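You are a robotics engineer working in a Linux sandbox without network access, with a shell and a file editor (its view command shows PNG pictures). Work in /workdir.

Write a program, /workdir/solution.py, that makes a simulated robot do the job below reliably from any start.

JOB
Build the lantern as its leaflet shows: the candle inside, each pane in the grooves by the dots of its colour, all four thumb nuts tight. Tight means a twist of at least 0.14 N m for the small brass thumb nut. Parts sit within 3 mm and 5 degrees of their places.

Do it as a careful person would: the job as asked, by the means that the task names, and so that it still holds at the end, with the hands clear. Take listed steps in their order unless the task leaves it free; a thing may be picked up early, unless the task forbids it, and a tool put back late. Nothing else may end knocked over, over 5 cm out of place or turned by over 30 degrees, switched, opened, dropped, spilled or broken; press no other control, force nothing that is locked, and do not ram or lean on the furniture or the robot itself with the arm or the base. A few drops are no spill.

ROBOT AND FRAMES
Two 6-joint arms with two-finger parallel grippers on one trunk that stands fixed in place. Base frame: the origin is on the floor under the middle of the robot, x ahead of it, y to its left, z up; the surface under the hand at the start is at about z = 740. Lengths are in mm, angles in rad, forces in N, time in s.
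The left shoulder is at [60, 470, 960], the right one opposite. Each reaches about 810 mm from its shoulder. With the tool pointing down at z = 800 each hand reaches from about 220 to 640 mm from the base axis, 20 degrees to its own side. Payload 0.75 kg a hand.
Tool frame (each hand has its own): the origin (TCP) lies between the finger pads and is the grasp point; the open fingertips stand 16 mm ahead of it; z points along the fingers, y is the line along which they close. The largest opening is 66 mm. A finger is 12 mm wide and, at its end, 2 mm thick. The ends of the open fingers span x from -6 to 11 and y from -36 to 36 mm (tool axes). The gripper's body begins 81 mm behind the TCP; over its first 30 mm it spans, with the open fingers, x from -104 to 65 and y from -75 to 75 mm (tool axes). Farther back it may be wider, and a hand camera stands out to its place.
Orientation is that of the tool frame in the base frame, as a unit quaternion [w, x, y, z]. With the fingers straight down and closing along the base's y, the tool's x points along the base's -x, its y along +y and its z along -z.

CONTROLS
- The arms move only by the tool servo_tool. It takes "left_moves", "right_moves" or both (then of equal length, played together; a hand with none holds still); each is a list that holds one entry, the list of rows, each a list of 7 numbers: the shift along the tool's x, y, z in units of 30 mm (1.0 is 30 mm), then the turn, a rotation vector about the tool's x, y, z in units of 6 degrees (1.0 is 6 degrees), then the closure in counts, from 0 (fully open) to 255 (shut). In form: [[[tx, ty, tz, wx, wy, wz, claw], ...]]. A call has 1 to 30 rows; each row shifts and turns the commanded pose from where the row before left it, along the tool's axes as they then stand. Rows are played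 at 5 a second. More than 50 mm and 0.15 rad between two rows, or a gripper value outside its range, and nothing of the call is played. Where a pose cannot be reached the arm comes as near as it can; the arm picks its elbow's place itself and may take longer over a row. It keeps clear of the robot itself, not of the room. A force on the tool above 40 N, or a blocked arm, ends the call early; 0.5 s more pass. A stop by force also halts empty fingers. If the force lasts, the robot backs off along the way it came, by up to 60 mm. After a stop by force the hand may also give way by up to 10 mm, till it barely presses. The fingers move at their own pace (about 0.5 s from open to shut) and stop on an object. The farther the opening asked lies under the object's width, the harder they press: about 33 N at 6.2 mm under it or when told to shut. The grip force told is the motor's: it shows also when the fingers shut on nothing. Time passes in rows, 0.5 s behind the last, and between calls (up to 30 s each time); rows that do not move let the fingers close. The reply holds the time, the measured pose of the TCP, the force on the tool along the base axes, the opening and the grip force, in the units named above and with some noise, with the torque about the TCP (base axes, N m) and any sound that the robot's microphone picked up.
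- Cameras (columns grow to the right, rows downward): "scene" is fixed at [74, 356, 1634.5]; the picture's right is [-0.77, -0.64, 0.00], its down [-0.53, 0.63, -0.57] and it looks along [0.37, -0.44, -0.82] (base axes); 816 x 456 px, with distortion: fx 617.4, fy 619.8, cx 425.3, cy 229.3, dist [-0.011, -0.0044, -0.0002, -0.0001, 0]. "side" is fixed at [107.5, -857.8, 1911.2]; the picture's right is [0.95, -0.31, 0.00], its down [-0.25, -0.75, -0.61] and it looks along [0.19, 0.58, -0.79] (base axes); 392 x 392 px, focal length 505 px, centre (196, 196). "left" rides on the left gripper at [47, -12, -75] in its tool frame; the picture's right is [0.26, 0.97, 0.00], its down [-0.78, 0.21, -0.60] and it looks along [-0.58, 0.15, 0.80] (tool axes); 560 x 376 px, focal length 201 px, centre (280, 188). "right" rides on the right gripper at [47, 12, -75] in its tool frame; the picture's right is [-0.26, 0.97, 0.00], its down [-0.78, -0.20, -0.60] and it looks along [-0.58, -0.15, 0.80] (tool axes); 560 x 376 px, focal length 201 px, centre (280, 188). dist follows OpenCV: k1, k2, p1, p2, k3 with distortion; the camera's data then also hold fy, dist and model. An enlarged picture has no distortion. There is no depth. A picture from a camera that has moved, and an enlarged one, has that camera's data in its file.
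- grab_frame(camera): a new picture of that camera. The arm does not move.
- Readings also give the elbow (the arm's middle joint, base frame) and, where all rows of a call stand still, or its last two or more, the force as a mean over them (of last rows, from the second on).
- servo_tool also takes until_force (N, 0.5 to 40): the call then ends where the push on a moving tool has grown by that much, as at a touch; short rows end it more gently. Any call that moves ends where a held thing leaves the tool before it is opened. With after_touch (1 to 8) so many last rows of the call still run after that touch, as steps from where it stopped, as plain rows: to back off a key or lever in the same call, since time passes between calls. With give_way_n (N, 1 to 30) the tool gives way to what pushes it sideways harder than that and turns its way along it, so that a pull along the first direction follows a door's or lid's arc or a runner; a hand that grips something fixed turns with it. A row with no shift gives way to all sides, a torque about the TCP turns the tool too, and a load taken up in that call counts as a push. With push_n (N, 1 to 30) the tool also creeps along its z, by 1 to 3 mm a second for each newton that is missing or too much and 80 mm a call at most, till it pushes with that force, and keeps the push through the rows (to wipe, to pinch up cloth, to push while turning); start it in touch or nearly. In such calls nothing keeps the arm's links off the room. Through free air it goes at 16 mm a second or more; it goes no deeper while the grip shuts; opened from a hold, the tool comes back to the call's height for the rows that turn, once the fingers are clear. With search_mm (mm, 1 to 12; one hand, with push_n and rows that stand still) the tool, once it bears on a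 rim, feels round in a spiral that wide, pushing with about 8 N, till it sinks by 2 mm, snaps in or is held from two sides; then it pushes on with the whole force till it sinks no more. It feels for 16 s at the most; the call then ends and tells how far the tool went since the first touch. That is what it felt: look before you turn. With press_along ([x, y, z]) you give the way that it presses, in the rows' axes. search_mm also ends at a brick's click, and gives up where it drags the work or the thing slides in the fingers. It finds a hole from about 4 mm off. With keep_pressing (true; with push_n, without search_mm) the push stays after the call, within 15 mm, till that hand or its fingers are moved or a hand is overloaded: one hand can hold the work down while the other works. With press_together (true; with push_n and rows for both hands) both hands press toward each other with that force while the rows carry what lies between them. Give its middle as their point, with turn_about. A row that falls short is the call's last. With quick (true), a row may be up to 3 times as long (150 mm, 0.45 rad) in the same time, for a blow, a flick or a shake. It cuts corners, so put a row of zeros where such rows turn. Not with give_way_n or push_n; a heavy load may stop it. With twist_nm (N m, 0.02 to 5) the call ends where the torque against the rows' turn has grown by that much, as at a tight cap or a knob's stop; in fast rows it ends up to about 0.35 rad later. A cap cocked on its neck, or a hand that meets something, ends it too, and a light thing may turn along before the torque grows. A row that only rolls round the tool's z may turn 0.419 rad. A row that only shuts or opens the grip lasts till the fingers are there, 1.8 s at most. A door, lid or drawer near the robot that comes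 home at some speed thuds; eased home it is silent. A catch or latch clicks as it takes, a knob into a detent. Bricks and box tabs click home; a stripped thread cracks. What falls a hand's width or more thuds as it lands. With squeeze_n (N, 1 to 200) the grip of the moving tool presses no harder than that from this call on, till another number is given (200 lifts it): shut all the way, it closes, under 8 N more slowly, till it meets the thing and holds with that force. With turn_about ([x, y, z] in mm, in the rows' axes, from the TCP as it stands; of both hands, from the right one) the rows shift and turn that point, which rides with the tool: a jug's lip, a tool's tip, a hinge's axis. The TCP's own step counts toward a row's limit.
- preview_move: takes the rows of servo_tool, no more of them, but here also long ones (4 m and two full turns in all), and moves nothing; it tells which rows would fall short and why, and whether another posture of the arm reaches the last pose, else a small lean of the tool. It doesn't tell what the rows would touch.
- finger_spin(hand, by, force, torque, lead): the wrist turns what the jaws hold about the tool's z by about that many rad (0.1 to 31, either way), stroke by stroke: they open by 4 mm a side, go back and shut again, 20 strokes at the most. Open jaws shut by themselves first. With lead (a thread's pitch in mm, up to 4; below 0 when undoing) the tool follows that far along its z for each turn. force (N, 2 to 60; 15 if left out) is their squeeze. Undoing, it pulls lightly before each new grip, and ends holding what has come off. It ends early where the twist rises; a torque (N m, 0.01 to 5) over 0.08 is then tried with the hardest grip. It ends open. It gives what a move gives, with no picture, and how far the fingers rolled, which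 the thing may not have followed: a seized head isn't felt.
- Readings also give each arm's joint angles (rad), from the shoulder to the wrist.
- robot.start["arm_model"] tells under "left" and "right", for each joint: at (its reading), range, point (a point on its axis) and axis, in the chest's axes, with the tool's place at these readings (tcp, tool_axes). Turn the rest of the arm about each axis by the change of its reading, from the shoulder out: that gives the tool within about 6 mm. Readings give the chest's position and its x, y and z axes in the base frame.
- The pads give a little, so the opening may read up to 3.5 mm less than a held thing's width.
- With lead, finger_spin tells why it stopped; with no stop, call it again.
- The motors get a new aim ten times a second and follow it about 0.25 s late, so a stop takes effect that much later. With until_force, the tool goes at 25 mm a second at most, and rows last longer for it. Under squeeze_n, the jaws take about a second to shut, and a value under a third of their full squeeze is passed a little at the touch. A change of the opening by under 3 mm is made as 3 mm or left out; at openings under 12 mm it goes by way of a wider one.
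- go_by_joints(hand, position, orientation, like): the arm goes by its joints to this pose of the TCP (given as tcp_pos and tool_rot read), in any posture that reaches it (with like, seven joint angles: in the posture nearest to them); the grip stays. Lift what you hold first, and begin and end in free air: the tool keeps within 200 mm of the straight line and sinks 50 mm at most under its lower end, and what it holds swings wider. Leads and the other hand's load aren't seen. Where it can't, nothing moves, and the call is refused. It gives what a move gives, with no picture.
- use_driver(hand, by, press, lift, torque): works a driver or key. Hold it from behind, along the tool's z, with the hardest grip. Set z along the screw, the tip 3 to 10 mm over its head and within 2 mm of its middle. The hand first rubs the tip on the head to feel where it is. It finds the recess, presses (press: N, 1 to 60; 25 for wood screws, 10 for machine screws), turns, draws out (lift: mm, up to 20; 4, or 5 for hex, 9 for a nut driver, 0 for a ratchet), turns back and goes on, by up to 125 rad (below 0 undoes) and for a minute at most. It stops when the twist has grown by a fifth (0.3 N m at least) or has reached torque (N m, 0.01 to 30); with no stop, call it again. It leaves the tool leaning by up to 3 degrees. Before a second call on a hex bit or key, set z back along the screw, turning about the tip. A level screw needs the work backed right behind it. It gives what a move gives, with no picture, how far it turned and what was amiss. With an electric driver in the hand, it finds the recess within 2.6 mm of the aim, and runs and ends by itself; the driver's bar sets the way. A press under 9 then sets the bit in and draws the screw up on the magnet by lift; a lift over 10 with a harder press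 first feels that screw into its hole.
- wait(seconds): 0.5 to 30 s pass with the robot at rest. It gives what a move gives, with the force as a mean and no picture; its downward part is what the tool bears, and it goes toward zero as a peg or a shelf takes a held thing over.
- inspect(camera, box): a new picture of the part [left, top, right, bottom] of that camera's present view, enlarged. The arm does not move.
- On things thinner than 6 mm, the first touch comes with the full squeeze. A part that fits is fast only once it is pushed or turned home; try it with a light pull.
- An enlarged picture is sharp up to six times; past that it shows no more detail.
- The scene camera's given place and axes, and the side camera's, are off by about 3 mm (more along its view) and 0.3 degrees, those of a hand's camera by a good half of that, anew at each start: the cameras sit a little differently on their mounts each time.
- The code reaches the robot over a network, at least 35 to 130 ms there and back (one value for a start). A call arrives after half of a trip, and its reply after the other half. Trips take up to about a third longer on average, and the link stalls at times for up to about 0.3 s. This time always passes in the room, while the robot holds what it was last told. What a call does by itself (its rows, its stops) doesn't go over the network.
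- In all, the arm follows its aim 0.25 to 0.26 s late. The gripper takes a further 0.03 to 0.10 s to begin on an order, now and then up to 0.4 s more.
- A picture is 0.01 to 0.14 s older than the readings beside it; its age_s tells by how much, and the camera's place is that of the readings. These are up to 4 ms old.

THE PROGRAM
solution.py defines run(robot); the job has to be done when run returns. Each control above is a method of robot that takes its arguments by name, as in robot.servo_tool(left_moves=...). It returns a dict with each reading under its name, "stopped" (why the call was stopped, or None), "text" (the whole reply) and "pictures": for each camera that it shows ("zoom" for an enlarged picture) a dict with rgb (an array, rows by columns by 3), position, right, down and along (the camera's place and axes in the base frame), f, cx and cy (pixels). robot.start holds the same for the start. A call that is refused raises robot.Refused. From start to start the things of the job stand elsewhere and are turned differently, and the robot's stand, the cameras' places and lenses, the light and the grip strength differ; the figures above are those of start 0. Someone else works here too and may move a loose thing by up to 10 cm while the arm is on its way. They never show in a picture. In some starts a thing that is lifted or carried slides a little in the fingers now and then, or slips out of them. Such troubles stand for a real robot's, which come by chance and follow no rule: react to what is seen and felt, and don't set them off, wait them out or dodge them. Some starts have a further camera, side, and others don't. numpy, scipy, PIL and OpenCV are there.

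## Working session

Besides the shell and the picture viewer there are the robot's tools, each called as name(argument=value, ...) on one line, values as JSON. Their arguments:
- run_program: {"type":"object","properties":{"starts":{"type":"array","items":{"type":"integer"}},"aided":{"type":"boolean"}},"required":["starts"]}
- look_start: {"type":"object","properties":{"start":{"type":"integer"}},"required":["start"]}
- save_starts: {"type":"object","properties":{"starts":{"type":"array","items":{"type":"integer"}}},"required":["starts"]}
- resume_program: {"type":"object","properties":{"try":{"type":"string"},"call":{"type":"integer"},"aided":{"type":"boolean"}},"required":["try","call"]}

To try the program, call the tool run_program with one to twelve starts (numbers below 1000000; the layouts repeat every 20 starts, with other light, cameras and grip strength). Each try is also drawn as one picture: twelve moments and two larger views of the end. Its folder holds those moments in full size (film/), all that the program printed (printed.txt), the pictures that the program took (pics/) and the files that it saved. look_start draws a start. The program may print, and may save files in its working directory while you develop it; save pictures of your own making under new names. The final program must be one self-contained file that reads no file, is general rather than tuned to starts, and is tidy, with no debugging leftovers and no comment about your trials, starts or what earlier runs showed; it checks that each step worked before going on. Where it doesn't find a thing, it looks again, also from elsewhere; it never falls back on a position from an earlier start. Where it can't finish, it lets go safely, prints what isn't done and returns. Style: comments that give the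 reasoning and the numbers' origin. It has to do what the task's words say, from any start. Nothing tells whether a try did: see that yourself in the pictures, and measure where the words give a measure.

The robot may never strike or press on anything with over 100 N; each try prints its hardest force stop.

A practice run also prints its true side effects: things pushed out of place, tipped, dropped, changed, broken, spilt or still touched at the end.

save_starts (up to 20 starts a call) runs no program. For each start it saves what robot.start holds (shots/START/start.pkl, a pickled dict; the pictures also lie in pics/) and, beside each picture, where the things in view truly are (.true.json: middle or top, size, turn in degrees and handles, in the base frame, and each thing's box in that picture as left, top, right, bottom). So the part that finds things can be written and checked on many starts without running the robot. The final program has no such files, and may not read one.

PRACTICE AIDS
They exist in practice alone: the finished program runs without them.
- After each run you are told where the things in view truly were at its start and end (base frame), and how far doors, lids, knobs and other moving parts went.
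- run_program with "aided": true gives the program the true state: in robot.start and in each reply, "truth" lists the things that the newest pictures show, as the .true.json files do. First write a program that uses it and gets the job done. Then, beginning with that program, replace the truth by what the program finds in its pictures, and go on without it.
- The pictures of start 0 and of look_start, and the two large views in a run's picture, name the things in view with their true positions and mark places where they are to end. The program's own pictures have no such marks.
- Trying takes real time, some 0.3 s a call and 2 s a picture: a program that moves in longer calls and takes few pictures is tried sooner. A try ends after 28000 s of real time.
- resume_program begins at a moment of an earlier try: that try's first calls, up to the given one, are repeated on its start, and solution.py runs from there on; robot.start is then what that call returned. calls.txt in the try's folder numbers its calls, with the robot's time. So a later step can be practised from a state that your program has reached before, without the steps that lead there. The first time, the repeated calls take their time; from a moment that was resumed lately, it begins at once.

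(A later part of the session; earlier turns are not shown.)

run_program(starts=[48,49,50,51,52,53,54,55,56,57,58,59])

```text
start 48: the program ran to its end; ended at 1713 s after 1211 calls; force stops 0; side effects: none; picture: runs/027_start48/film.png
truly, at the start (base frame, mm): weighted lantern base middle [484.0, 17.0, 812.0], turned -95.0 degrees; grooved post middle [537.0, -232.0, 800.0], turned -85.0 degrees; grooved post middle [541.0, -284.0, 800.0], turned -85.0 degrees; grooved post middle [545.0, -336.0, 800.0], turned -85.0 degrees; grooved post middle [550.0, -388.0, 800.0], turned -85.0 degrees; red pane middle [501.0, 271.0, 798.0], turned -16.0 degrees; yellow pane middle [515.0, 319.0, 798.0], turned -16.0 degrees; blue pane middle [472.0, 175.0, 798.0], turned -16.0 degrees; green pane middle [486.0, 223.0, 798.0], turned -16.0 degrees; battery candle middle [358.0, -15.0, 761.0], turned -57.0 degrees; lantern roof middle [414.0, -301.0, 759.0], turned -87.0 degrees; small brass thumb nut middle [393.0, -116.0, 748.0], turned -72.0 degrees; small brass thumb nut middle [395.0, -178.0, 748.0], turned 89.0 degrees; small brass thumb nut middle [467.0, -119.0, 748.0], turned -17.0 degrees; small brass thumb nut middle [555.0, -161.0, 748.0], turned 105.0 degrees; post holder middle [543.0, -310.0, 753.0], turned -85.0 degrees
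truly, at the end (base frame, mm): weighted lantern base middle [390.0, -139.0, 812.0], turned -104.0 degrees; grooved post middle [333.0, -173.0, 812.0], turned -14.0 degrees; grooved post middle [424.0, -196.0, 812.0], turned 166.0 degrees; grooved post middle [356.0, -82.0, 812.0], turned -103.0 degrees; grooved post middle [446.0, -104.0, 812.0], turned -103.0 degrees; red pane middle [345.0, -128.0, 814.0], turned 76.0 degrees; yellow pane middle [379.0, -184.0, 814.0], turned 166.0 degrees; blue pane middle [435.0, -149.0, 814.0], turned -103.0 degrees; green pane middle [401.0, -93.0, 814.0], turned -14.0 degrees; battery candle middle [390.0, -138.0, 779.0], turned -94.0 degrees; lantern roof middle [390.0, -139.0, 885.0], turned -104.0 degrees; small brass thumb nut middle [447.0, -105.0, 884.0], turned -58.0 degrees; small brass thumb nut middle [355.0, -83.0, 884.0], turned 97.0 degrees; small brass thumb nut middle [425.0, -196.0, 884.0], turned -63.0 degrees; small brass thumb nut middle [333.0, -174.0, 884.0], turned -162.0 degrees; pane holder middle [494.0, 247.0, 753.0], turned -106.0 degrees
Trouble: the post stands 3 mm too high
A nut is as tight as the fingers get it; the wrist reads 0.13 N m.
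Trouble: the fingers have rolled off the nut
A nut is as tight as the fingers get it; the wrist reads 0.15 N m.
Trouble: the roof's dots don't show
Trouble: the roof's dots don't show
A nut is as tight as the fingers get it; the wrist reads 0.13 N m.
A nut is as tight as the fingers get it; the wrist reads 0.17 N m.
The lantern is built.

start 49: the program ran to its end; ended at 1870 s after 1222 calls; force stops 0; side effects: none; picture: runs/027_start49/film.png
truly, at the start (base frame, mm): weighted lantern base middle [455.0, -91.0, 812.0], turned -87.0 degrees; grooved post middle [482.0, -233.0, 800.0], turned -89.0 degrees; grooved post middle [483.0, -285.0, 800.0], turned -89.0 degrees; grooved post middle [484.0, -337.0, 800.0], turned -89.0 degrees; grooved post middle [485.0, -389.0, 800.0], turned -89.0 degrees; red pane middle [446.0, 273.0, 798.0], turned 18.0 degrees; yellow pane middle [431.0, 320.0, 798.0], turned 18.0 degrees; blue pane middle [477.0, 178.0, 798.0], turned 18.0 degrees; green pane middle [462.0, 225.0, 798.0], turned 18.0 degrees; battery candle middle [335.0, 25.0, 761.0], turned 75.0 degrees; lantern roof middle [354.0, -342.0, 759.0], turned -16.0 degrees; small brass thumb nut middle [397.0, 40.0, 748.0], turned 39.0 degrees; small brass thumb nut middle [337.0, -172.0, 748.0], turned 23.0 degrees; small brass thumb nut middle [353.0, -119.0, 748.0], turned -53.0 degrees; small brass thumb nut middle [425.0, -217.0, 748.0], turned -171.0 degrees; post holder middle [484.0, -311.0, 753.0], turned -89.0 degrees
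truly, at the end (base frame, mm): weighted lantern base middle [384.0, -99.0, 812.0], turned -49.0 degrees; grooved post middle [379.0, -165.0, 812.0], turned -50.0 degrees; grooved post middle [318.0, -94.0, 812.0], turned -137.0 degrees; grooved post middle [451.0, -104.0, 812.0], turned -140.0 degrees; grooved post middle [390.0, -33.0, 812.0], turned -139.0 degrees; red pane middle [348.0, -129.0, 814.0], turned 131.0 degrees; yellow pane middle [414.0, -135.0, 814.0], turned 40.0 degrees; blue pane middle [420.0, -68.0, 814.0], turned -49.0 degrees; green pane middle [354.0, -64.0, 814.0], turned 40.0 degrees; battery candle middle [384.0, -99.0, 779.0], turned -63.0 degrees; lantern roof middle [384.0, -99.0, 885.0], turned 40.0 degrees; small brass thumb nut middle [379.0, -166.0, 884.0], turned -69.0 degrees; small brass thumb nut middle [389.0, -33.0, 884.0], turned -107.0 degrees; small brass thumb nut middle [451.0, -104.0, 884.0], turned 61.0 degrees; small brass thumb nut middle [318.0, -94.0, 884.0], turned -153.0 degrees; large brass thumb nut middle [280.0, 505.0, 749.0], turned 90.0 degrees
Trouble: the candle won't go in
Trouble: the blue pane stands 5 mm too high
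A nut is as tight as the fingers get it; the wrist reads 0.17 N m.
A nut is as tight as the fingers get it; the wrist reads 0.19 N m.
A nut is as tight as the fingers get it; the wrist reads 0.17 N m.
A nut is as tight as the fingers get it; the wrist reads 0.17 N m.
The lantern is built.

start 50: the program ran to its end; ended at 1797 s after 1200 calls; force stops 0; side effects: none; picture: runs/027_start50/film.png
truly, at the start (base frame, mm): weighted lantern base middle [460.0, 10.0, 812.0], turned -90.0 degrees; grooved post middle [502.0, -181.0, 800.0], turned -91.0 degrees; grooved post middle [501.0, -233.0, 800.0], turned -91.0 degrees; grooved post middle [501.0, -285.0, 800.0], turned -91.0 degrees; grooved post middle [500.0, -337.0, 800.0], turned -91.0 degrees; red pane middle [396.0, 282.0, 798.0], turned 16.0 degrees; yellow pane middle [383.0, 330.0, 798.0], turned 16.0 degrees; blue pane middle [423.0, 186.0, 798.0], turned 16.0 degrees; green pane middle [410.0, 234.0, 798.0], turned 16.0 degrees; battery candle middle [312.0, -1.0, 761.0], turned -16.0 degrees; lantern roof middle [370.0, -322.0, 759.0], turned 85.0 degrees; small brass thumb nut middle [324.0, -91.0, 748.0], turned 121.0 degrees; small brass thumb nut middle [411.0, -220.0, 748.0], turned 125.0 degrees; small brass thumb nut middle [344.0, -155.0, 748.0], turned 86.0 degrees; small brass thumb nut middle [460.0, -108.0, 748.0], turned -160.0 degrees; pane holder middle [403.0, 258.0, 753.0], turned -74.0 degrees
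truly, at the end (base frame, mm): weighted lantern base middle [339.0, -104.0, 812.0], turned -94.0 degrees; grooved post middle [289.0, -148.0, 812.0], turned -5.0 degrees; grooved post middle [383.0, -154.0, 812.0], turned 176.0 degrees; grooved post middle [295.0, -54.0, 812.0], turned -92.0 degrees; grooved post middle [389.0, -61.0, 812.0], turned -93.0 degrees; red pane middle [293.0, -100.0, 814.0], turned 86.0 degrees; yellow pane middle [337.0, -151.0, 814.0], turned 176.0 degrees; blue pane middle [386.0, -107.0, 814.0], turned -94.0 degrees; green pane middle [343.0, -58.0, 814.0], turned -4.0 degrees; battery candle middle [340.0, -104.0, 779.0], turned -110.0 degrees; lantern roof middle [340.0, -104.0, 885.0], turned 86.0 degrees; small brass thumb nut middle [389.0, -61.0, 884.0], turned 124.0 degrees; small brass thumb nut middle [295.0, -54.0, 884.0], turned -103.0 degrees; small brass thumb nut middle [383.0, -154.0, 884.0], turned 179.0 degrees; small brass thumb nut middle [289.0, -148.0, 884.0], turned -162.0 degrees; pane holder middle [403.0, 258.0, 753.0], turned -74.0 degrees
A nut is as tight as the fingers get it; the wrist reads 0.20 N m.
A nut is as tight as the fingers get it; the wrist reads 0.20 N m.
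A nut is as tight as the fingers get it; the wrist reads 0.18 N m.
A nut is as tight as the fingers get it; the wrist reads 0.21 N m.
The lantern is built.

start 51: the program ran to its end; ended at 1878 s after 1316 calls; force stops 0; side effects: none; picture: runs/027_start51/film.png
truly, at the start (base frame, mm): weighted lantern base middle [444.0, -164.0, 812.0], turned 170.0 degrees; grooved post middle [485.0, -372.0, 800.0], turned -87.0 degrees; grooved post middle [488.0, -424.0, 800.0], turned -87.0 degrees; grooved post middle [491.0, -476.0, 800.0], turned -87.0 degrees; grooved post middle [494.0, -528.0, 800.0], turned -87.0 degrees; red pane middle [435.0, 121.0, 798.0], turned 16.0 degrees; yellow pane middle [422.0, 169.0, 798.0], turned 16.0 degrees; blue pane middle [462.0, 25.0, 798.0], turned 16.0 degrees; green pane middle [448.0, 73.0, 798.0], turned 16.0 degrees; battery candle middle [314.0, -27.0, 761.0], turned 140.0 degrees; lantern roof middle [332.0, -504.0, 759.0], turned -85.0 degrees; small brass thumb nut middle [316.0, -188.0, 748.0], turned -57.0 degrees; small brass thumb nut middle [297.0, -398.0, 748.0], turned 132.0 degrees; small brass thumb nut middle [372.0, -271.0, 748.0], turned -33.0 degrees; small brass thumb nut middle [484.0, -287.0, 748.0], turned 120.0 degrees; pane holder middle [442.0, 97.0, 753.0], turned -74.0 degrees
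truly, at the end (base frame, mm): weighted lantern base middle [419.0, -176.0, 812.0], turned 145.0 degrees; grooved post middle [430.0, -241.0, 812.0], turned -35.0 degrees; grooved post middle [484.0, -165.0, 812.0], turned -127.0 degrees; grooved post middle [408.0, -111.0, 812.0], turned -125.0 degrees; grooved post middle [353.0, -188.0, 812.0], turned -35.0 degrees; red pane middle [447.0, -138.0, 814.0], turned -35.0 degrees; yellow pane middle [380.0, -150.0, 814.0], turned 55.0 degrees; blue pane middle [392.0, -214.0, 814.0], turned 145.0 degrees; green pane middle [457.0, -203.0, 814.0], turned -125.0 degrees; battery candle middle [419.0, -176.0, 779.0], turned 128.0 degrees; lantern roof middle [419.0, -177.0, 885.0], turned -35.0 degrees; small brass thumb nut middle [484.0, -165.0, 884.0], turned -159.0 degrees; small brass thumb nut middle [353.0, -188.0, 884.0], turned -154.0 degrees; small brass thumb nut middle [407.0, -111.0, 884.0], turned 32.0 degrees; small brass thumb nut middle [430.0, -242.0, 884.0], turned 96.0 degrees; post holder middle [489.0, -450.0, 753.0], turned -87.0 degrees
Trouble: the right arm's move ended early: stopped in row 7 (right hand): the held thing left the tool; the commanded pose is now the measured one
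A nut is as tight as the fingers get it; the wrist reads 0.18 N m.
Trouble: the nut doesn't show in the right hand
Trouble: the nut isn't at [ 295. -396.] any more
A nut is as tight as the fingers get it; the wrist reads 0.11 N m.
A nut is as tight as the fingers get it; the wrist reads 0.17 N m.
A nut is as tight as the fingers get it; the wrist reads 0.19 N m.
The lantern is built.

start 52: the program ran to its end; ended at 1540 s after 1093 calls; force stops 0; side effects: none; picture: runs/027_start52/film.png
truly, at the start (base frame, mm): weighted lantern base middle [462.0, -113.0, 812.0], turned 84.0 degrees; grooved post middle [500.0, -266.0, 800.0], turned -92.0 degrees; grooved post middle [498.0, -318.0, 800.0], turned -92.0 degrees; grooved post middle [496.0, -370.0, 800.0], turned -92.0 degrees; grooved post middle [494.0, -422.0, 800.0], turned -92.0 degrees; red pane middle [414.0, 187.0, 798.0], turned -7.0 degrees; yellow pane middle [420.0, 236.0, 798.0], turned -7.0 degrees; blue pane middle [401.0, 87.0, 798.0], turned -7.0 degrees; green pane middle [407.0, 137.0, 798.0], turned -7.0 degrees; battery candle middle [326.0, -45.0, 761.0], turned -59.0 degrees; lantern roof middle [368.0, -395.0, 759.0], turned -93.0 degrees; small brass thumb nut middle [340.0, -147.0, 748.0], turned 99.0 degrees; small brass thumb nut middle [277.0, -218.0, 748.0], turned 121.0 degrees; small brass thumb nut middle [393.0, -223.0, 748.0], turned 81.0 degrees; small brass thumb nut middle [313.0, -280.0, 748.0], turned -44.0 degrees; pane holder middle [410.0, 162.0, 753.0], turned -97.0 degrees
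truly, at the end (base frame, mm): weighted lantern base middle [404.0, -151.0, 812.0], turned 117.0 degrees; grooved post middle [384.0, -214.0, 812.0], turned -65.0 degrees; grooved post middle [341.0, -131.0, 812.0], turned -150.0 degrees; grooved post middle [467.0, -171.0, 812.0], turned -153.0 degrees; grooved post middle [424.0, -87.0, 812.0], turned -150.0 degrees; red pane middle [446.0, -129.0, 814.0], turned -62.0 degrees; yellow pane middle [383.0, -109.0, 814.0], turned 27.0 degrees; blue pane middle [363.0, -172.0, 814.0], turned 118.0 degrees; green pane middle [425.0, -192.0, 814.0], turned 28.0 degrees; battery candle middle [404.0, -150.0, 779.0], turned -77.0 degrees; lantern roof middle [404.0, -150.0, 885.0], turned -63.0 degrees; small brass thumb nut middle [425.0, -87.0, 884.0], turned -62.0 degrees; small brass thumb nut middle [341.0, -131.0, 884.0], turned 28.0 degrees; small brass thumb nut middle [384.0, -214.0, 884.0], turned 51.0 degrees; small brass thumb nut middle [468.0, -171.0, 884.0], turned -7.0 degrees; pane holder middle [410.0, 162.0, 753.0], turned -97.0 degrees
Trouble: the nut isn't at [ 398. -220.] any more
A nut is as tight as the fingers get it; the wrist reads 0.13 N m.
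A nut is as tight as the fingers get it; the wrist reads 0.17 N m.
A nut is as tight as the fingers get it; the wrist reads 0.16 N m.
A nut is as tight as the fingers get it; the wrist reads 0.15 N m.
The lantern is built.

start 53: the program ran to its end; ended at 1642 s after 1012 calls; force stops 0; side effects: none; picture: runs/027_start53/film.png
truly, at the start (base frame, mm): weighted lantern base middle [451.0, 62.0, 812.0], turned 104.0 degrees; grooved post middle [511.0, -189.0, 800.0], turned -80.0 degrees; grooved post middle [520.0, -240.0, 800.0], turned -80.0 degrees; grooved post middle [529.0, -291.0, 800.0], turned -80.0 degrees; grooved post middle [539.0, -342.0, 800.0], turned -80.0 degrees; red pane middle [531.0, 317.0, 798.0], turned 0.0 degrees; yellow pane middle [531.0, 367.0, 798.0], turned 0.0 degrees; blue pane middle [532.0, 217.0, 798.0], turned 0.0 degrees; green pane middle [531.0, 267.0, 798.0], turned 0.0 degrees; battery candle middle [360.0, 189.0, 761.0], turned -51.0 degrees; lantern roof middle [390.0, -310.0, 759.0], turned -92.0 degrees; small brass thumb nut middle [341.0, -22.0, 748.0], turned -4.0 degrees; small brass thumb nut middle [398.0, -138.0, 748.0], turned 52.0 degrees; small brass thumb nut middle [440.0, -60.0, 748.0], turned 62.0 degrees; small brass thumb nut middle [554.0, -89.0, 748.0], turned 77.0 degrees; pane holder middle [531.0, 292.0, 753.0], turned -90.0 degrees
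truly, at the end (base frame, mm): weighted lantern base middle [407.0, -132.0, 812.0], turned 118.0 degrees; grooved post middle [388.0, -196.0, 812.0], turned -152.0 degrees; grooved post middle [344.0, -113.0, 812.0], turned -152.0 degrees; grooved post middle [471.0, -151.0, 812.0], turned -152.0 degrees; grooved post middle [426.0, -69.0, 812.0], turned -151.0 degrees; red pane middle [449.0, -109.0, 814.0], turned -62.0 degrees; yellow pane middle [385.0, -91.0, 814.0], turned 28.0 degrees; blue pane middle [366.0, -154.0, 814.0], turned 119.0 degrees; green pane middle [429.0, -173.0, 814.0], turned 28.0 degrees; battery candle middle [407.0, -131.0, 779.0], turned -44.0 degrees; lantern roof middle [407.0, -132.0, 885.0], turned -62.0 degrees; small brass thumb nut middle [343.0, -113.0, 884.0], turned -41.0 degrees; small brass thumb nut middle [426.0, -68.0, 884.0], turned -74.0 degrees; small brass thumb nut middle [388.0, -196.0, 884.0], turned -62.0 degrees; small brass thumb nut middle [471.0, -151.0, 884.0], turned -22.0 degrees; large brass thumb nut middle [330.0, 605.0, 749.0], turned 90.0 degrees
A nut is as tight as the fingers get it; the wrist reads 0.26 N m.
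A nut is as tight as the fingers get it; the wrist reads 0.20 N m.
A nut is as tight as the fingers get it; the wrist reads 0.17 N m.
A nut is as tight as the fingers get it; the wrist reads 0.18 N m.
The lantern is built.

start 54: the program ran to its end; ended at 216 s after 130 calls; force stops 0; side effects: none; picture: runs/027_start54/film.png
truly, at the start (base frame, mm): weighted lantern base middle [494.0, -14.0, 812.0], turned -92.0 degrees; grooved post middle [559.0, -132.0, 800.0], turned -78.0 degrees; grooved post middle [570.0, -183.0, 800.0], turned -78.0 degrees; grooved post middle [580.0, -234.0, 800.0], turned -78.0 degrees; grooved post middle [591.0, -285.0, 800.0], turned -78.0 degrees; red pane middle [512.0, 261.0, 798.0], turned 15.0 degrees; yellow pane middle [499.0, 309.0, 798.0], turned 15.0 degrees; blue pane middle [538.0, 165.0, 798.0], turned 15.0 degrees; green pane middle [525.0, 213.0, 798.0], turned 15.0 degrees; battery candle middle [406.0, 198.0, 761.0], turned 76.0 degrees; lantern roof middle [437.0, -306.0, 759.0], turned 3.0 degrees; small brass thumb nut middle [374.0, -78.0, 748.0], turned -35.0 degrees; small brass thumb nut middle [402.0, -143.0, 748.0], turned -97.0 degrees; small brass thumb nut middle [477.0, -142.0, 748.0], turned -134.0 degrees; small brass thumb nut middle [415.0, -207.0, 748.0], turned 72.0 degrees; post holder middle [575.0, -208.0, 753.0], turned -78.0 degrees
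truly, at the end (base frame, mm): weighted lantern base middle [494.0, -14.0, 812.0], turned -92.0 degrees; grooved post middle [559.0, -132.0, 800.0], turned -78.0 degrees; grooved post middle [570.0, -183.0, 800.0], turned -78.0 degrees; grooved post middle [580.0, -234.0, 800.0], turned -78.0 degrees; grooved post middle [591.0, -285.0, 800.0], turned -78.0 degrees; red pane middle [512.0, 261.0, 798.0], turned 15.0 degrees; yellow pane middle [499.0, 309.0, 798.0], turned 15.0 degrees; blue pane middle [538.0, 165.0, 798.0], turned 15.0 degrees; green pane middle [525.0, 213.0, 798.0], turned 15.0 degrees; battery candle middle [406.0, 198.0, 761.0], turned 76.0 degrees; lantern roof middle [437.0, -306.0, 759.0], turned 3.0 degrees; small brass thumb nut middle [374.0, -78.0, 748.0], turned -35.0 degrees; small brass thumb nut middle [402.0, -143.0, 748.0], turned -97.0 degrees; small brass thumb nut middle [477.0, -142.0, 748.0], turned -134.0 degrees; small brass thumb nut middle [415.0, -207.0, 748.0], turned 72.0 degrees; large brass thumb nut middle [380.0, 555.0, 749.0], turned 90.0 degrees
Trouble: the base couldn't be drawn within reach
Trouble: the base couldn't be drawn within reach
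Trouble: the base couldn't be drawn within reach
Trouble: the base couldn't be drawn within reach
Trouble: the base couldn't be drawn within reach
Trouble: the base couldn't be drawn within reach
Trouble: the base couldn't be drawn within reach
Not done: candle, post, green pane, blue pane, yellow pane, red pane, roof, nut.

start 55: the program ran to its end; ended at 1668 s after 1008 calls; force stops 0; side effects: none; picture: runs/027_start55/film.png
truly, at the start (base frame, mm): weighted lantern base middle [358.0, 54.0, 812.0], turned 96.0 degrees; grooved post middle [436.0, -88.0, 800.0], turned -95.0 degrees; grooved post middle [431.0, -140.0, 800.0], turned -95.0 degrees; grooved post middle [426.0, -192.0, 800.0], turned -95.0 degrees; grooved post middle [421.0, -244.0, 800.0], turned -95.0 degrees; red pane middle [409.0, 285.0, 798.0], turned 4.0 degrees; yellow pane middle [405.0, 335.0, 798.0], turned 4.0 degrees; blue pane middle [415.0, 185.0, 798.0], turned 4.0 degrees; green pane middle [412.0, 235.0, 798.0], turned 4.0 degrees; battery candle middle [272.0, 169.0, 761.0], turned -111.0 degrees; lantern roof middle [293.0, -267.0, 759.0], turned 13.0 degrees; small brass thumb nut middle [247.0, 57.0, 748.0], turned 174.0 degrees; small brass thumb nut middle [271.0, -54.0, 748.0], turned -123.0 degrees; small brass thumb nut middle [327.0, -78.0, 748.0], turned 106.0 degrees; small brass thumb nut middle [319.0, -134.0, 748.0], turned 167.0 degrees; pane holder middle [410.0, 260.0, 753.0], turned -86.0 degrees
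truly, at the end (base frame, mm): weighted lantern base middle [288.0, -73.0, 812.0], turned 99.0 degrees; grooved post middle [248.0, -126.0, 812.0], turned -80.0 degrees; grooved post middle [341.0, -112.0, 812.0], turned -173.0 degrees; grooved post middle [235.0, -33.0, 812.0], turned -84.0 degrees; grooved post middle [327.0, -19.0, 812.0], turned -79.0 degrees; red pane middle [335.0, -65.0, 814.0], turned -81.0 degrees; yellow pane middle [281.0, -27.0, 814.0], turned 8.0 degrees; blue pane middle [242.0, -80.0, 814.0], turned 98.0 degrees; green pane middle [294.0, -119.0, 814.0], turned -171.0 degrees; battery candle middle [288.0, -72.0, 779.0], turned -120.0 degrees; lantern roof middle [288.0, -73.0, 885.0], turned 8.0 degrees; small brass thumb nut middle [327.0, -19.0, 884.0], turned -121.0 degrees; small brass thumb nut middle [234.0, -33.0, 884.0], turned -116.0 degrees; small brass thumb nut middle [239.0, -171.0, 748.0], turned 151.0 degrees; small brass thumb nut middle [341.0, -112.0, 884.0], turned 157.0 degrees; pane holder middle [410.0, 260.0, 753.0], turned -86.0 degrees
Trouble: the roof's dots don't show
A nut is as tight as the fingers get it; the wrist reads 0.20 N m.
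A nut is as tight as the fingers get it; the wrist reads 0.18 N m.
A nut is as tight as the fingers get it; the wrist reads 0.23 N m.
Trouble: the nut can't be carried to a free spot
Trouble: the nut can't be carried to a free spot
Trouble: the nut can't be carried to a free spot
Trouble: the nut can't be carried to a free spot
Trouble: the nut can't be carried to a free spot
Trouble: the nut can't be carried to a free spot
Trouble: the nut can't be carried to a free spot
Not done: nut.

start 56: the program ran to its end; ended at 589 s after 371 calls; force stops 0; side effects: lantern green is still touched; picture: runs/027_start56/film.png
truly, at the start (base frame, mm): weighted lantern base middle [476.0, -162.0, 812.0], turned -94.0 degrees; grooved post middle [597.0, -267.0, 800.0], turned -90.0 degrees; grooved post middle [597.0, -319.0, 800.0], turned -90.0 degrees; grooved post middle [597.0, -371.0, 800.0], turned -90.0 degrees; grooved post middle [597.0, -423.0, 800.0], turned -90.0 degrees; red pane middle [538.0, 69.0, 798.0], turned 8.0 degrees; yellow pane middle [531.0, 118.0, 798.0], turned 8.0 degrees; blue pane middle [553.0, -30.0, 798.0], turned 8.0 degrees; green pane middle [546.0, 19.0, 798.0], turned 8.0 degrees; battery candle middle [411.0, 26.0, 761.0], turned -134.0 degrees; lantern roof middle [459.0, -516.0, 759.0], turned -10.0 degrees; small brass thumb nut middle [525.0, -344.0, 748.0], turned 104.0 degrees; small brass thumb nut middle [422.0, -331.0, 748.0], turned 15.0 degrees; small brass thumb nut middle [585.0, -165.0, 748.0], turned 73.0 degrees; small brass thumb nut middle [465.0, -288.0, 748.0], turned 127.0 degrees; small teal petal middle [384.0, 589.0, 745.0], turned -92.0 degrees
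truly, at the end (base frame, mm): weighted lantern base middle [444.0, -192.0, 812.0], turned -93.0 degrees; grooved post middle [395.0, -236.0, 812.0], turned -93.0 degrees; grooved post middle [400.0, -143.0, 812.0], turned -93.0 degrees; grooved post middle [489.0, -241.0, 812.0], turned 177.0 degrees; grooved post middle [493.0, -147.0, 812.0], turned 177.0 degrees; red pane middle [538.0, 69.0, 798.0], turned 8.0 degrees; yellow pane middle [531.0, 118.0, 798.0], turned 8.0 degrees; blue pane middle [553.0, -30.0, 798.0], turned 8.0 degrees; green pane middle [426.0, -73.0, 982.0], turned -83.0 degrees; battery candle middle [445.0, -192.0, 779.0], turned -20.0 degrees; lantern roof middle [459.0, -516.0, 759.0], turned -10.0 degrees; small brass thumb nut middle [525.0, -344.0, 748.0], turned 104.0 degrees; small brass thumb nut middle [422.0, -331.0, 748.0], turned 15.0 degrees; small brass thumb nut middle [431.0, -393.0, 748.0], turned -17.0 degrees; small brass thumb nut middle [465.0, -288.0, 748.0], turned 127.0 degrees; pane holder middle [542.0, 44.0, 753.0], turned -82.0 degrees
Trouble: the right hand has no free way to [431. -68. 946.]
Trouble: the right hand doesn't see the green pane held out to it
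Trouble: the right hand has no free way to [ 290. -420. 1020.]
Trouble: the right hand has no free way to [ 290. -420. 1020.]
Trouble: the right hand has no free way to [ 290. -420. 1020.]
Trouble: the right hand has no free way to [ 290. -420. 1020.]
Trouble: the right hand has no free way to [ 290. -420. 1020.]
Trouble: the left hand has no free way to [ 470.  290. 1030.]
Not done: green pane, blue pane, yellow pane, red pane, roof, nut.

start 57: the program ran to its end; ended at 1707 s after 1135 calls; force stops 0; side effects: none; picture: runs/027_start57/film.png
truly, at the start (base frame, mm): weighted lantern base middle [512.0, -11.0, 812.0], turned -92.0 degrees; grooved post middle [515.0, -217.0, 800.0], turned -83.0 degrees; grooved post middle [522.0, -269.0, 800.0], turned -83.0 degrees; grooved post middle [528.0, -321.0, 800.0], turned -83.0 degrees; grooved post middle [534.0, -372.0, 800.0], turned -83.0 degrees; red pane middle [499.0, 230.0, 798.0], turned 11.0 degrees; yellow pane middle [489.0, 279.0, 798.0], turned 11.0 degrees; blue pane middle [518.0, 131.0, 798.0], turned 11.0 degrees; green pane middle [508.0, 181.0, 798.0], turned 11.0 degrees; battery candle middle [369.0, 154.0, 761.0], turned 80.0 degrees; lantern roof middle [385.0, -315.0, 759.0], turned 15.0 degrees; small brass thumb nut middle [406.0, -16.0, 748.0], turned 3.0 degrees; small brass thumb nut middle [401.0, -197.0, 748.0], turned -151.0 degrees; small brass thumb nut middle [530.0, -125.0, 748.0], turned 127.0 degrees; small brass thumb nut middle [387.0, -114.0, 748.0], turned 84.0 degrees; post holder middle [525.0, -295.0, 753.0], turned -83.0 degrees
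truly, at the end (base frame, mm): weighted lantern base middle [358.0, -107.0, 812.0], turned -74.0 degrees; grooved post middle [326.0, -165.0, 812.0], turned 15.0 degrees; grooved post middle [416.0, -138.0, 812.0], turned -164.0 degrees; grooved post middle [300.0, -74.0, 812.0], turned -74.0 degrees; grooved post middle [390.0, -49.0, 812.0], turned -71.0 degrees; red pane middle [314.0, -119.0, 814.0], turned 106.0 degrees; yellow pane middle [371.0, -151.0, 814.0], turned -164.0 degrees; blue pane middle [404.0, -93.0, 814.0], turned -74.0 degrees; green pane middle [345.0, -61.0, 814.0], turned 15.0 degrees; battery candle middle [358.0, -106.0, 779.0], turned 164.0 degrees; lantern roof middle [358.0, -106.0, 885.0], turned 106.0 degrees; small brass thumb nut middle [416.0, -139.0, 884.0], turned -23.0 degrees; small brass thumb nut middle [300.0, -74.0, 884.0], turned -85.0 degrees; small brass thumb nut middle [390.0, -49.0, 884.0], turned -39.0 degrees; small brass thumb nut middle [326.0, -165.0, 884.0], turned -167.0 degrees; pane holder middle [503.0, 205.0, 753.0], turned -79.0 degrees
A nut is as tight as the fingers get it; the wrist reads 0.19 N m.
A nut is as tight as the fingers get it; the wrist reads 0.18 N m.
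A nut is as tight as the fingers get it; the wrist reads 0.16 N m.
A nut is as tight as the fingers get it; the wrist reads 0.21 N m.
The lantern is built.

start 58: the program ran to its end; ended at 624 s after 393 calls; force stops 0; side effects: none; picture: runs/027_start58/film.png
truly, at the start (base frame, mm): weighted lantern base middle [440.0, 32.0, 812.0], turned -90.0 degrees; grooved post middle [501.0, -191.0, 800.0], turned -93.0 degrees; grooved post middle [499.0, -243.0, 800.0], turned -93.0 degrees; grooved post middle [496.0, -295.0, 800.0], turned -93.0 degrees; grooved post middle [494.0, -347.0, 800.0], turned -93.0 degrees; red pane middle [469.0, 269.0, 798.0], turned -6.0 degrees; yellow pane middle [474.0, 319.0, 798.0], turned -6.0 degrees; blue pane middle [459.0, 170.0, 798.0], turned -6.0 degrees; green pane middle [464.0, 219.0, 798.0], turned -6.0 degrees; battery candle middle [319.0, 121.0, 761.0], turned 97.0 degrees; lantern roof middle [346.0, -300.0, 759.0], turned -160.0 degrees; small brass thumb nut middle [364.0, -79.0, 748.0], turned 13.0 degrees; small brass thumb nut middle [334.0, -181.0, 748.0], turned 83.0 degrees; small brass thumb nut middle [481.0, -91.0, 748.0], turned -176.0 degrees; small brass thumb nut middle [294.0, -71.0, 748.0], turned -118.0 degrees; pane holder middle [467.0, 244.0, 753.0], turned -96.0 degrees
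truly, at the end (base frame, mm): weighted lantern base middle [337.0, -88.0, 812.0], turned -91.0 degrees; grooved post middle [501.0, -191.0, 800.0], turned -93.0 degrees; grooved post middle [499.0, -243.0, 800.0], turned -93.0 degrees; grooved post middle [496.0, -295.0, 800.0], turned -93.0 degrees; grooved post middle [282.0, -204.0, 794.0], turned -90.0 degrees; red pane middle [469.0, 269.0, 798.0], turned -6.0 degrees; yellow pane middle [474.0, 319.0, 798.0], turned -6.0 degrees; blue pane middle [459.0, 170.0, 798.0], turned -6.0 degrees; green pane middle [464.0, 219.0, 798.0], turned -6.0 degrees; battery candle middle [338.0, -87.0, 779.0], turned -103.0 degrees; lantern roof middle [346.0, -300.0, 759.0], turned -160.0 degrees; small brass thumb nut middle [429.0, -220.0, 748.0], turned 12.0 degrees; small brass thumb nut middle [334.0, -181.0, 748.0], turned 83.0 degrees; small brass thumb nut middle [481.0, -91.0, 748.0], turned -176.0 degrees; small brass thumb nut middle [506.0, -123.0, 748.0], turned 107.0 degrees; large brass thumb nut middle [280.0, 555.0, 749.0], turned 90.0 degrees
Trouble: the candle isn't at [322. 122.] any more
Trouble: the post stands 3 mm too high
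Trouble: the post stands 2 mm too high
Trouble: the post isn't at [ 284. -204.] any more
Trouble: the post isn't at [ 284. -202.] any more
Trouble: the post isn't at [ 284. -202.] any more
Trouble: the post isn't at [ 284. -202.] any more
Trouble: the post isn't at [ 284. -202.] any more
Not done: post, green pane, blue pane, yellow pane, red pane, roof, nut.

start 59: the program ran to its end; ended at 1699 s after 1186 calls; force stops 0; side effects: none; picture: runs/027_start59/film.png
truly, at the start (base frame, mm): weighted lantern base middle [383.0, 38.0, 812.0], turned -29.0 degrees; grooved post middle [495.0, -187.0, 800.0], turned -90.0 degrees; grooved post middle [495.0, -239.0, 800.0], turned -90.0 degrees; grooved post middle [495.0, -291.0, 800.0], turned -90.0 degrees; grooved post middle [495.0, -343.0, 800.0], turned -90.0 degrees; red pane middle [421.0, 298.0, 798.0], turned 12.0 degrees; yellow pane middle [410.0, 347.0, 798.0], turned 12.0 degrees; blue pane middle [442.0, 201.0, 798.0], turned 12.0 degrees; green pane middle [431.0, 249.0, 798.0], turned 12.0 degrees; battery candle middle [295.0, 209.0, 761.0], turned -165.0 degrees; lantern roof middle [379.0, -335.0, 759.0], turned -87.0 degrees; small brass thumb nut middle [326.0, -131.0, 748.0], turned 74.0 degrees; small brass thumb nut middle [335.0, -199.0, 748.0], turned 154.0 degrees; small brass thumb nut middle [407.0, -78.0, 748.0], turned -166.0 degrees; small brass thumb nut middle [435.0, -182.0, 748.0], turned -41.0 degrees; pane holder middle [426.0, 274.0, 753.0], turned -78.0 degrees
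truly, at the end (base frame, mm): weighted lantern base middle [386.0, -109.0, 812.0], turned -54.0 degrees; grooved post middle [376.0, -174.0, 812.0], turned -57.0 degrees; grooved post middle [320.0, -99.0, 812.0], turned -140.0 degrees; grooved post middle [452.0, -118.0, 812.0], turned -143.0 degrees; grooved post middle [396.0, -43.0, 812.0], turned -142.0 degrees; red pane middle [348.0, -136.0, 814.0], turned 127.0 degrees; yellow pane middle [414.0, -146.0, 814.0], turned 37.0 degrees; blue pane middle [423.0, -80.0, 814.0], turned -53.0 degrees; green pane middle [358.0, -71.0, 814.0], turned 36.0 degrees; battery candle middle [386.0, -108.0, 779.0], turned 75.0 degrees; lantern roof middle [386.0, -108.0, 885.0], turned -54.0 degrees; small brass thumb nut middle [320.0, -99.0, 884.0], turned -108.0 degrees; small brass thumb nut middle [451.0, -118.0, 884.0], turned -87.0 degrees; small brass thumb nut middle [395.0, -43.0, 884.0], turned -104.0 degrees; small brass thumb nut middle [376.0, -174.0, 884.0], turned 3.0 degrees; pane holder middle [426.0, 274.0, 753.0], turned -78.0 degrees
Trouble: the nut isn't at [404. -77.] any more
A nut is as tight as the fingers get it; the wrist reads 0.12 N m.
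Trouble: the fingers have rolled off the nut
A nut is as tight as the fingers get it; the wrist reads 0.14 N m.
A nut is as tight as the fingers get it; the wrist reads 0.11 N m.
A nut is as tight as the fingers get it; the wrist reads 0.15 N m.
The lantern is built.
```

```bash
cd /workdir; cat src/p6_plan.py
```

```text
# ----------------------------------------------------------------------------
# Planning: grips, free spots, and where the lantern is built
# ----------------------------------------------------------------------------

FINGER_ROOM = 7.0       # beside a part, for each open finger
TILTS = (0.2, -0.2, 0.4, -0.4, 0.6, -0.6)
# The nuts are turned, and all parts are set in, with the fingers straight down. With a post
# held over a rod the wrist is 210 mm above the shoulder, which leaves this much reach.
WORK_REACH = 556.0
PARTING = 85.0          # how far the left hand draws back after a hand-over, to be clear of the right one
LANTERN = block(66, 66, -22, 142)
BASE_RIM = four_ways(np.linspace((66, -66, -17), (66, 66, -17), 18))


def backed(tool, distance):
    return tool @ frame(-UP * distance)


def hover_distance(kind):
    """How far back from its grip the fingertips clear a part by 20 mm."""
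    top = max(solid.points[:, 2].max() for solid in kind.solids)
    return top - kind.hold[0] - kind.hold[1] + 16 + 20


def holds(kind, tilts, at=None):
    """Ways to hold a part, as the tool's poses in its frame.

    The tool tilts only about the line on which the fingers close, so the pads stay upright.
    at is another point to grip: how far off the middle, the way the fingers point, and how high.
    """
    lead, height = at or (0, kind.hold[0])
    tools = [backed(frame((lead * np.sign(tilt), 0, height), tool_axes(0, tilt)), kind.hold[1]) for tilt in tilts]
    # A tilted fingertip comes down on its corner.
    return [raised(tool, max(TABLE + 2.2 - kind.level - lowest(fingers_at(tool, 0)), 0)) for tool in tools]


def grips(arm, kind, pose, ways, obstacles, bend=1):
    """The tool's poses for clear grips on a standing part, held in one of the given ways; the easiest first."""
    hover, tight = hover_distance(kind), []
    headings = yaw_of(pose) + np.arange(0, 6.2, kind.period if kind.holder else np.pi / 8)
    for way in ways:
        found = []
        for heading in headings:
            tool = upright(*pose[:3, 3], heading) @ way
            q = arm.angles_for(tool, bend, 594)
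            if q is not None and bend * q[4] > 0.4 and is_smooth([q, arm.angles_for(backed(tool, hover), bend, 602)]):
                found.append((0.3 * abs(q[5]) + abs(q[3]), tool))
        for _, tool in sorted(found, key=lambda option: option[0]):
            gap = clearance([part for back in (0, hover / 2, hover)
                             for part in gripper_at(backed(tool, back), kind.width + 2 * FINGER_ROOM)], obstacles)
            if gap > 9:
                yield tool
            elif gap > 3.5:
                tight.append((gap, tool))
    for _, tool in sorted(tight, key=lambda option: -option[0]):
        yield tool


def can_grip(*arguments):
    return next(grips(*arguments), None) is not None


def towed(pose, rod, step):
    """The base after one of its rods is pulled a short way.

    It swings in behind the rod like a trailer; its friction acts about 75 mm from its middle.
    """
    lever = pose[:3, :3] @ rod
    yaw = yaw_of(pose) + (lever[0] * step[1] - lever[1] * step[0]) / (lever @ lever + 75 ** 2)
    return upright(*(pose[:3, 3] + lever + step - about_z(yaw) @ rod), yaw)


class Planner(Bench):
    table = None

    def find_table(self):
        """The leaflet stands square on the table, so the rectangle round the things is sure to be table."""
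        square = self.all_of(LEAFLET)[0].pose
        points = np.vstack([apply(inverse(square) @ pose, solid.points)
                            for solid, pose in self.obstacles(self.all_of(LEAFLET))])
        return [(Solid(corners(points.min(axis=0) - UP * 99, points.max(axis=0))), square)]

    def farthest_rod(self, pose):
        return norm((apply(pose, RODS) - self.right.shoulder)[:, :2]).max()

    def small_things(self):
        return [thing for thing in self.things if thing.kind in (NUT, CANDLE) and not thing.fitted]

    def tows_from(self, start, stuck, steps=None):
        """Pulls that end on a good stand, or after so many steps of 10 mm: [(cost, rod, the base's poses)].

        On a good stand the right hand reaches all rods, and there is room for
        the gripper's rail at the small parts that are stuck in narrow places.
        Short pulls are best, and such as keep on the table, clear of the roof and the holders.
        """
        def good(pose):
            return (self.farthest_rod(pose) < WORK_REACH - 8
                    and all(norm(apply(pose, BASE_RIM) - thing.place).min() > 90 for thing in stuck))

        movable = [thing for thing in self.small_things() if thing not in stuck]
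        fixed, plans = self.obstacles([self.base, *movable]) + [(TRUNK[0], np.eye(4))], []
        ways = bearing(self.right.shoulder - start[:3, 3]) + np.radians(np.arange(-80, 61, 10))
        for rod, way, curve in itertools.product(RODS, ways, [0] if steps else [0, -0.05, 0.05]):
            if unit(start[:3, :3] @ rod) @ about_z(way)[:, 0] < 0.3:
                continue
            poses = [start]
            while len(poses) <= (steps or 27) and (len(poses) < 3 or not good(poses[-1])):
                poses.append(towed(poses[-1], rod, 10 * about_z(way + curve * len(poses))[:, 0]))
            if steps or good(poses[-1]):
                rim = np.vstack([apply(pose, BASE_RIM) for pose in poses[2:]])
                gap, overhang = distances(rim, fixed).min(), distances(rim, self.table).max()
                in_way = sum(norm(rim - thing.place).min() < 32 for thing in movable)
                cost = 10 * len(poses) + 25 * in_way + 10 * max(22 - gap, 0) + 8 * max(overhang, 0)
                plans += [(cost + 200 * abs(curve), rod, poses)] * int(gap > 3 and overhang < 30)
        return sorted(plans, key=lambda plan: plan[0])

    def tow_grip(self, rod, poses):
        """The right tool's poses for a pull, or None. The rod is held low, so that the base doesn't tip."""
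        height, ahead = BASE.hold
        points = [apply(pose, rod + UP * height) for pose in poses]
        obstacles, options = self.obstacles([self.base]), []
        for tilt, swerve in itertools.product((0.45, 0.55, 0.7), np.arange(-6, 7) * 0.2):
            axes = tool_axes(bearing(points[0] - points[-1]) + swerve, tilt)
            tools = [backed(frame(point, axes), ahead) for point in points]
            # The arm gives about 6 mm under the pull, so it is sent that much farther.
            tools.append(frame(6 * unit(points[-1] - points[-2])) @ tools[-1])
            stops = [(backed(tools[0], 45), poses[0]), *zip(tools[::3], poses[::3]),
                     (tools[-1], poses[-1]), (backed(tools[-1], 45), poses[-1])]
            if is_smooth([self.right.angles_for(tool, 1) for tool, _ in stops]):
                gap = min(clearance([(solid, tool) for solid in PALM], obstacles + solids_at(BASE, pose))
                          for tool, pose in stops)
                options += [(min(gap, 18) - 5 * abs(swerve), tools)] * int(gap > 5)
        return max(options, key=lambda option: option[0], default=(0, None))[1]

    def plan_tow(self, stuck):
        """One pull, or two where no single one is roomy: [(rod, the base's poses)]; empty if there is no way."""
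        def best(plans, count):
            return list(itertools.islice((plan for plan in plans[:40] if self.tow_grip(*plan[1:])), count))

        plans = [(cost, [pull]) for cost, *pull in best(self.tows_from(self.base.pose, stuck), 1)]
        if not plans or plans[0][0] > 450:
            for _, rod, poses in best(self.tows_from(self.base.pose, stuck, steps=5), 10):
                plans += [(cost + 120, [(rod, poses), pull])
                          for cost, *pull in best(self.tows_from(poses[-1], stuck), 1)]
        return min(plans, key=lambda plan: plan[0], default=(0, []))[1]

    def carries(self, thing):
        """The arms and holds with which a small part can be taken as things stand now."""
        return [(arm, way) for way in holds(thing.kind, (0, *TILTS)) for arm in (self.right, self.left)
                if can_grip(arm, thing.kind, thing.pose, [way], self.obstacles([thing]))]

    def takers(self, kind):
        """Arms and holds from the handiest on: only with the first can a part be set into the lantern."""
        return (self.right, holds(kind, [0])), (self.right, holds(kind, TILTS)), (self.left, holds(kind, (0, *TILTS)))

    def obstacles_by_then(self, thing, stand):
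        """What will stand round a small part when its turn comes, with the base on the given stand; None means now."""
        if stand is None:
            return self.obstacles([thing])
        if thing.kind is CANDLE:
            return self.obstacles([thing, self.base]) + solids_at(BASE, stand)
        gone = [other for other in self.things if other is thing or other.kind not in (NUT, LEAFLET)]
        return self.obstacles(gone) + [(LANTERN, stand)]

    def handiness(self, thing, stand=None):
        """How many of the takers will fail at a small part."""
        obstacles = self.obstacles_by_then(thing, stand)
        works = (can_grip(arm, thing.kind, thing.pose, ways, obstacles) for arm, ways in self.takers(thing.kind))
        return next((k for k, does in enumerate(works) if does), 3)

    def free_spots(self, kind, obstacles):
        """Spots on the table with room for a part; roomy ones near the right arm first."""
        radius = norm(kind.shape[:, :2]).max()
        grid = np.array([(x, y, TABLE + 5) for x in range(220, 620, 16) for y in range(-620, 300, 16)])
        room = distances(grid, obstacles) - radius
        usable = (room > 14) & (distances(grid * FLAT + UP * (TABLE - 50), self.table) < -radius)
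        cost = norm(grid - self.right.shoulder) - 6 * np.minimum(room, 40)
        return [upright(x, y, TABLE if kind.holder else kind.level) for x, y, _ in grid[usable][np.argsort(cost[usable])]]

    def plan_ferry(self, thing, stand, keep_free, takers):
        """How to carry a small part to a free spot: (arm, hold, spot).

        The spot is the handiest that one carry gets it to, for the first so many takers.
        """
        kind, now, later = thing.kind, self.obstacles([thing]), self.obstacles_by_then(thing, stand)
        spots, carries = self.free_spots(kind, [*now, *keep_free, *later]), self.carries(thing)
        # A pull ends up to a centimetre off its plan, so a spot with that much to spare goes first.
        spare = [] if stand is None else [[(block(76, 76, -22, 142), stand)]]
        for more, (taker, ways), spot in itertools.product(spare + [[]], self.takers(kind)[:takers], spots):
            if can_grip(taker, kind, spot, ways, later + more):
                for carrier, way in carries:
                    if can_grip(carrier, kind, spot, [way], now):
                        return carrier, way, spot
        raise Trouble(f"the {kind.name} can't be carried to a free spot")

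    def plan_hand_over(self, pane):
        """Where the left hand holds a pane out: (the left tool, the right tool's hover and grip in the pane's frame).

        It is over the table, as low and as upright as is clear, and well inside the reach of both.
        """
        # The camera's end of the right gripper is the shorter, so that one faces the left gripper.
        # Where that slants up, the right one comes in along the pane's edge, or leans away as well.
        facing, left = np.sign(inverse(pane.held)[0, 2]), gripper_at(inverse(pane.held), pane.kind.width)
        for lean, shift in ((0, 0), (0, 20), (0.1, 40), (0.22, 40)):
            grip = frame((10 * facing, 0, pane.kind.hold[0]), tool_axes((1 - facing) * np.pi / 2, -lean))
            hover = frame((shift * facing, 0, 0)) @ backed(grip, hover_distance(pane.kind))
            if min(clearance(gripper_at(tool, 17), left) for tool in (grip, hover, raised(hover, 40))) > 11:
                break
        options = []
        for x, y, z in itertools.product(range(280, 480, 30), range(-100, 130, 40), (890, 940, 1000)):
            if distances(np.array([x, y, TABLE - 50]), self.table) > -45:
                continue
            outward = bearing((x, y) - self.right.shoulder[:2])
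            for tilt, spin in itertools.product((0, 0.25, 0.5), np.arange(-2.6, 2.7, 0.37)):
                taker = frame((x, y, z), tool_axes(outward, tilt) @ about_z(spin))
                giver = taker @ inverse(grip) @ inverse(pane.held)
                q = self.left.angles_for(giver, -1, 575)
                if (q is not None and q[4] < -0.5 and is_smooth([q, self.left.angles_for(backed(giver, PARTING + 10), -1)])
                        and is_smooth([self.right.angles_for(tool, 1, 585) for tool in (taker, giver @ pane.held @ hover)])):
                    options.append((z + 100 * tilt + 30 * abs(q[3]), giver, taker))
        obstacles = self.obstacles()
        for _, giver, taker in sorted(options, key=lambda option: option[0]):
            parts = [part for tool in (giver, backed(giver, PARTING), taker) for part in gripper_at(tool, 17)]
            parts += solids_at(pane.kind, giver @ pane.held)
            if lowest(parts) > TABLE + 25 and clearance(parts, obstacles) > 22:
                return giver, hover, grip
        raise Trouble("there is no room to hand a pane over")
```

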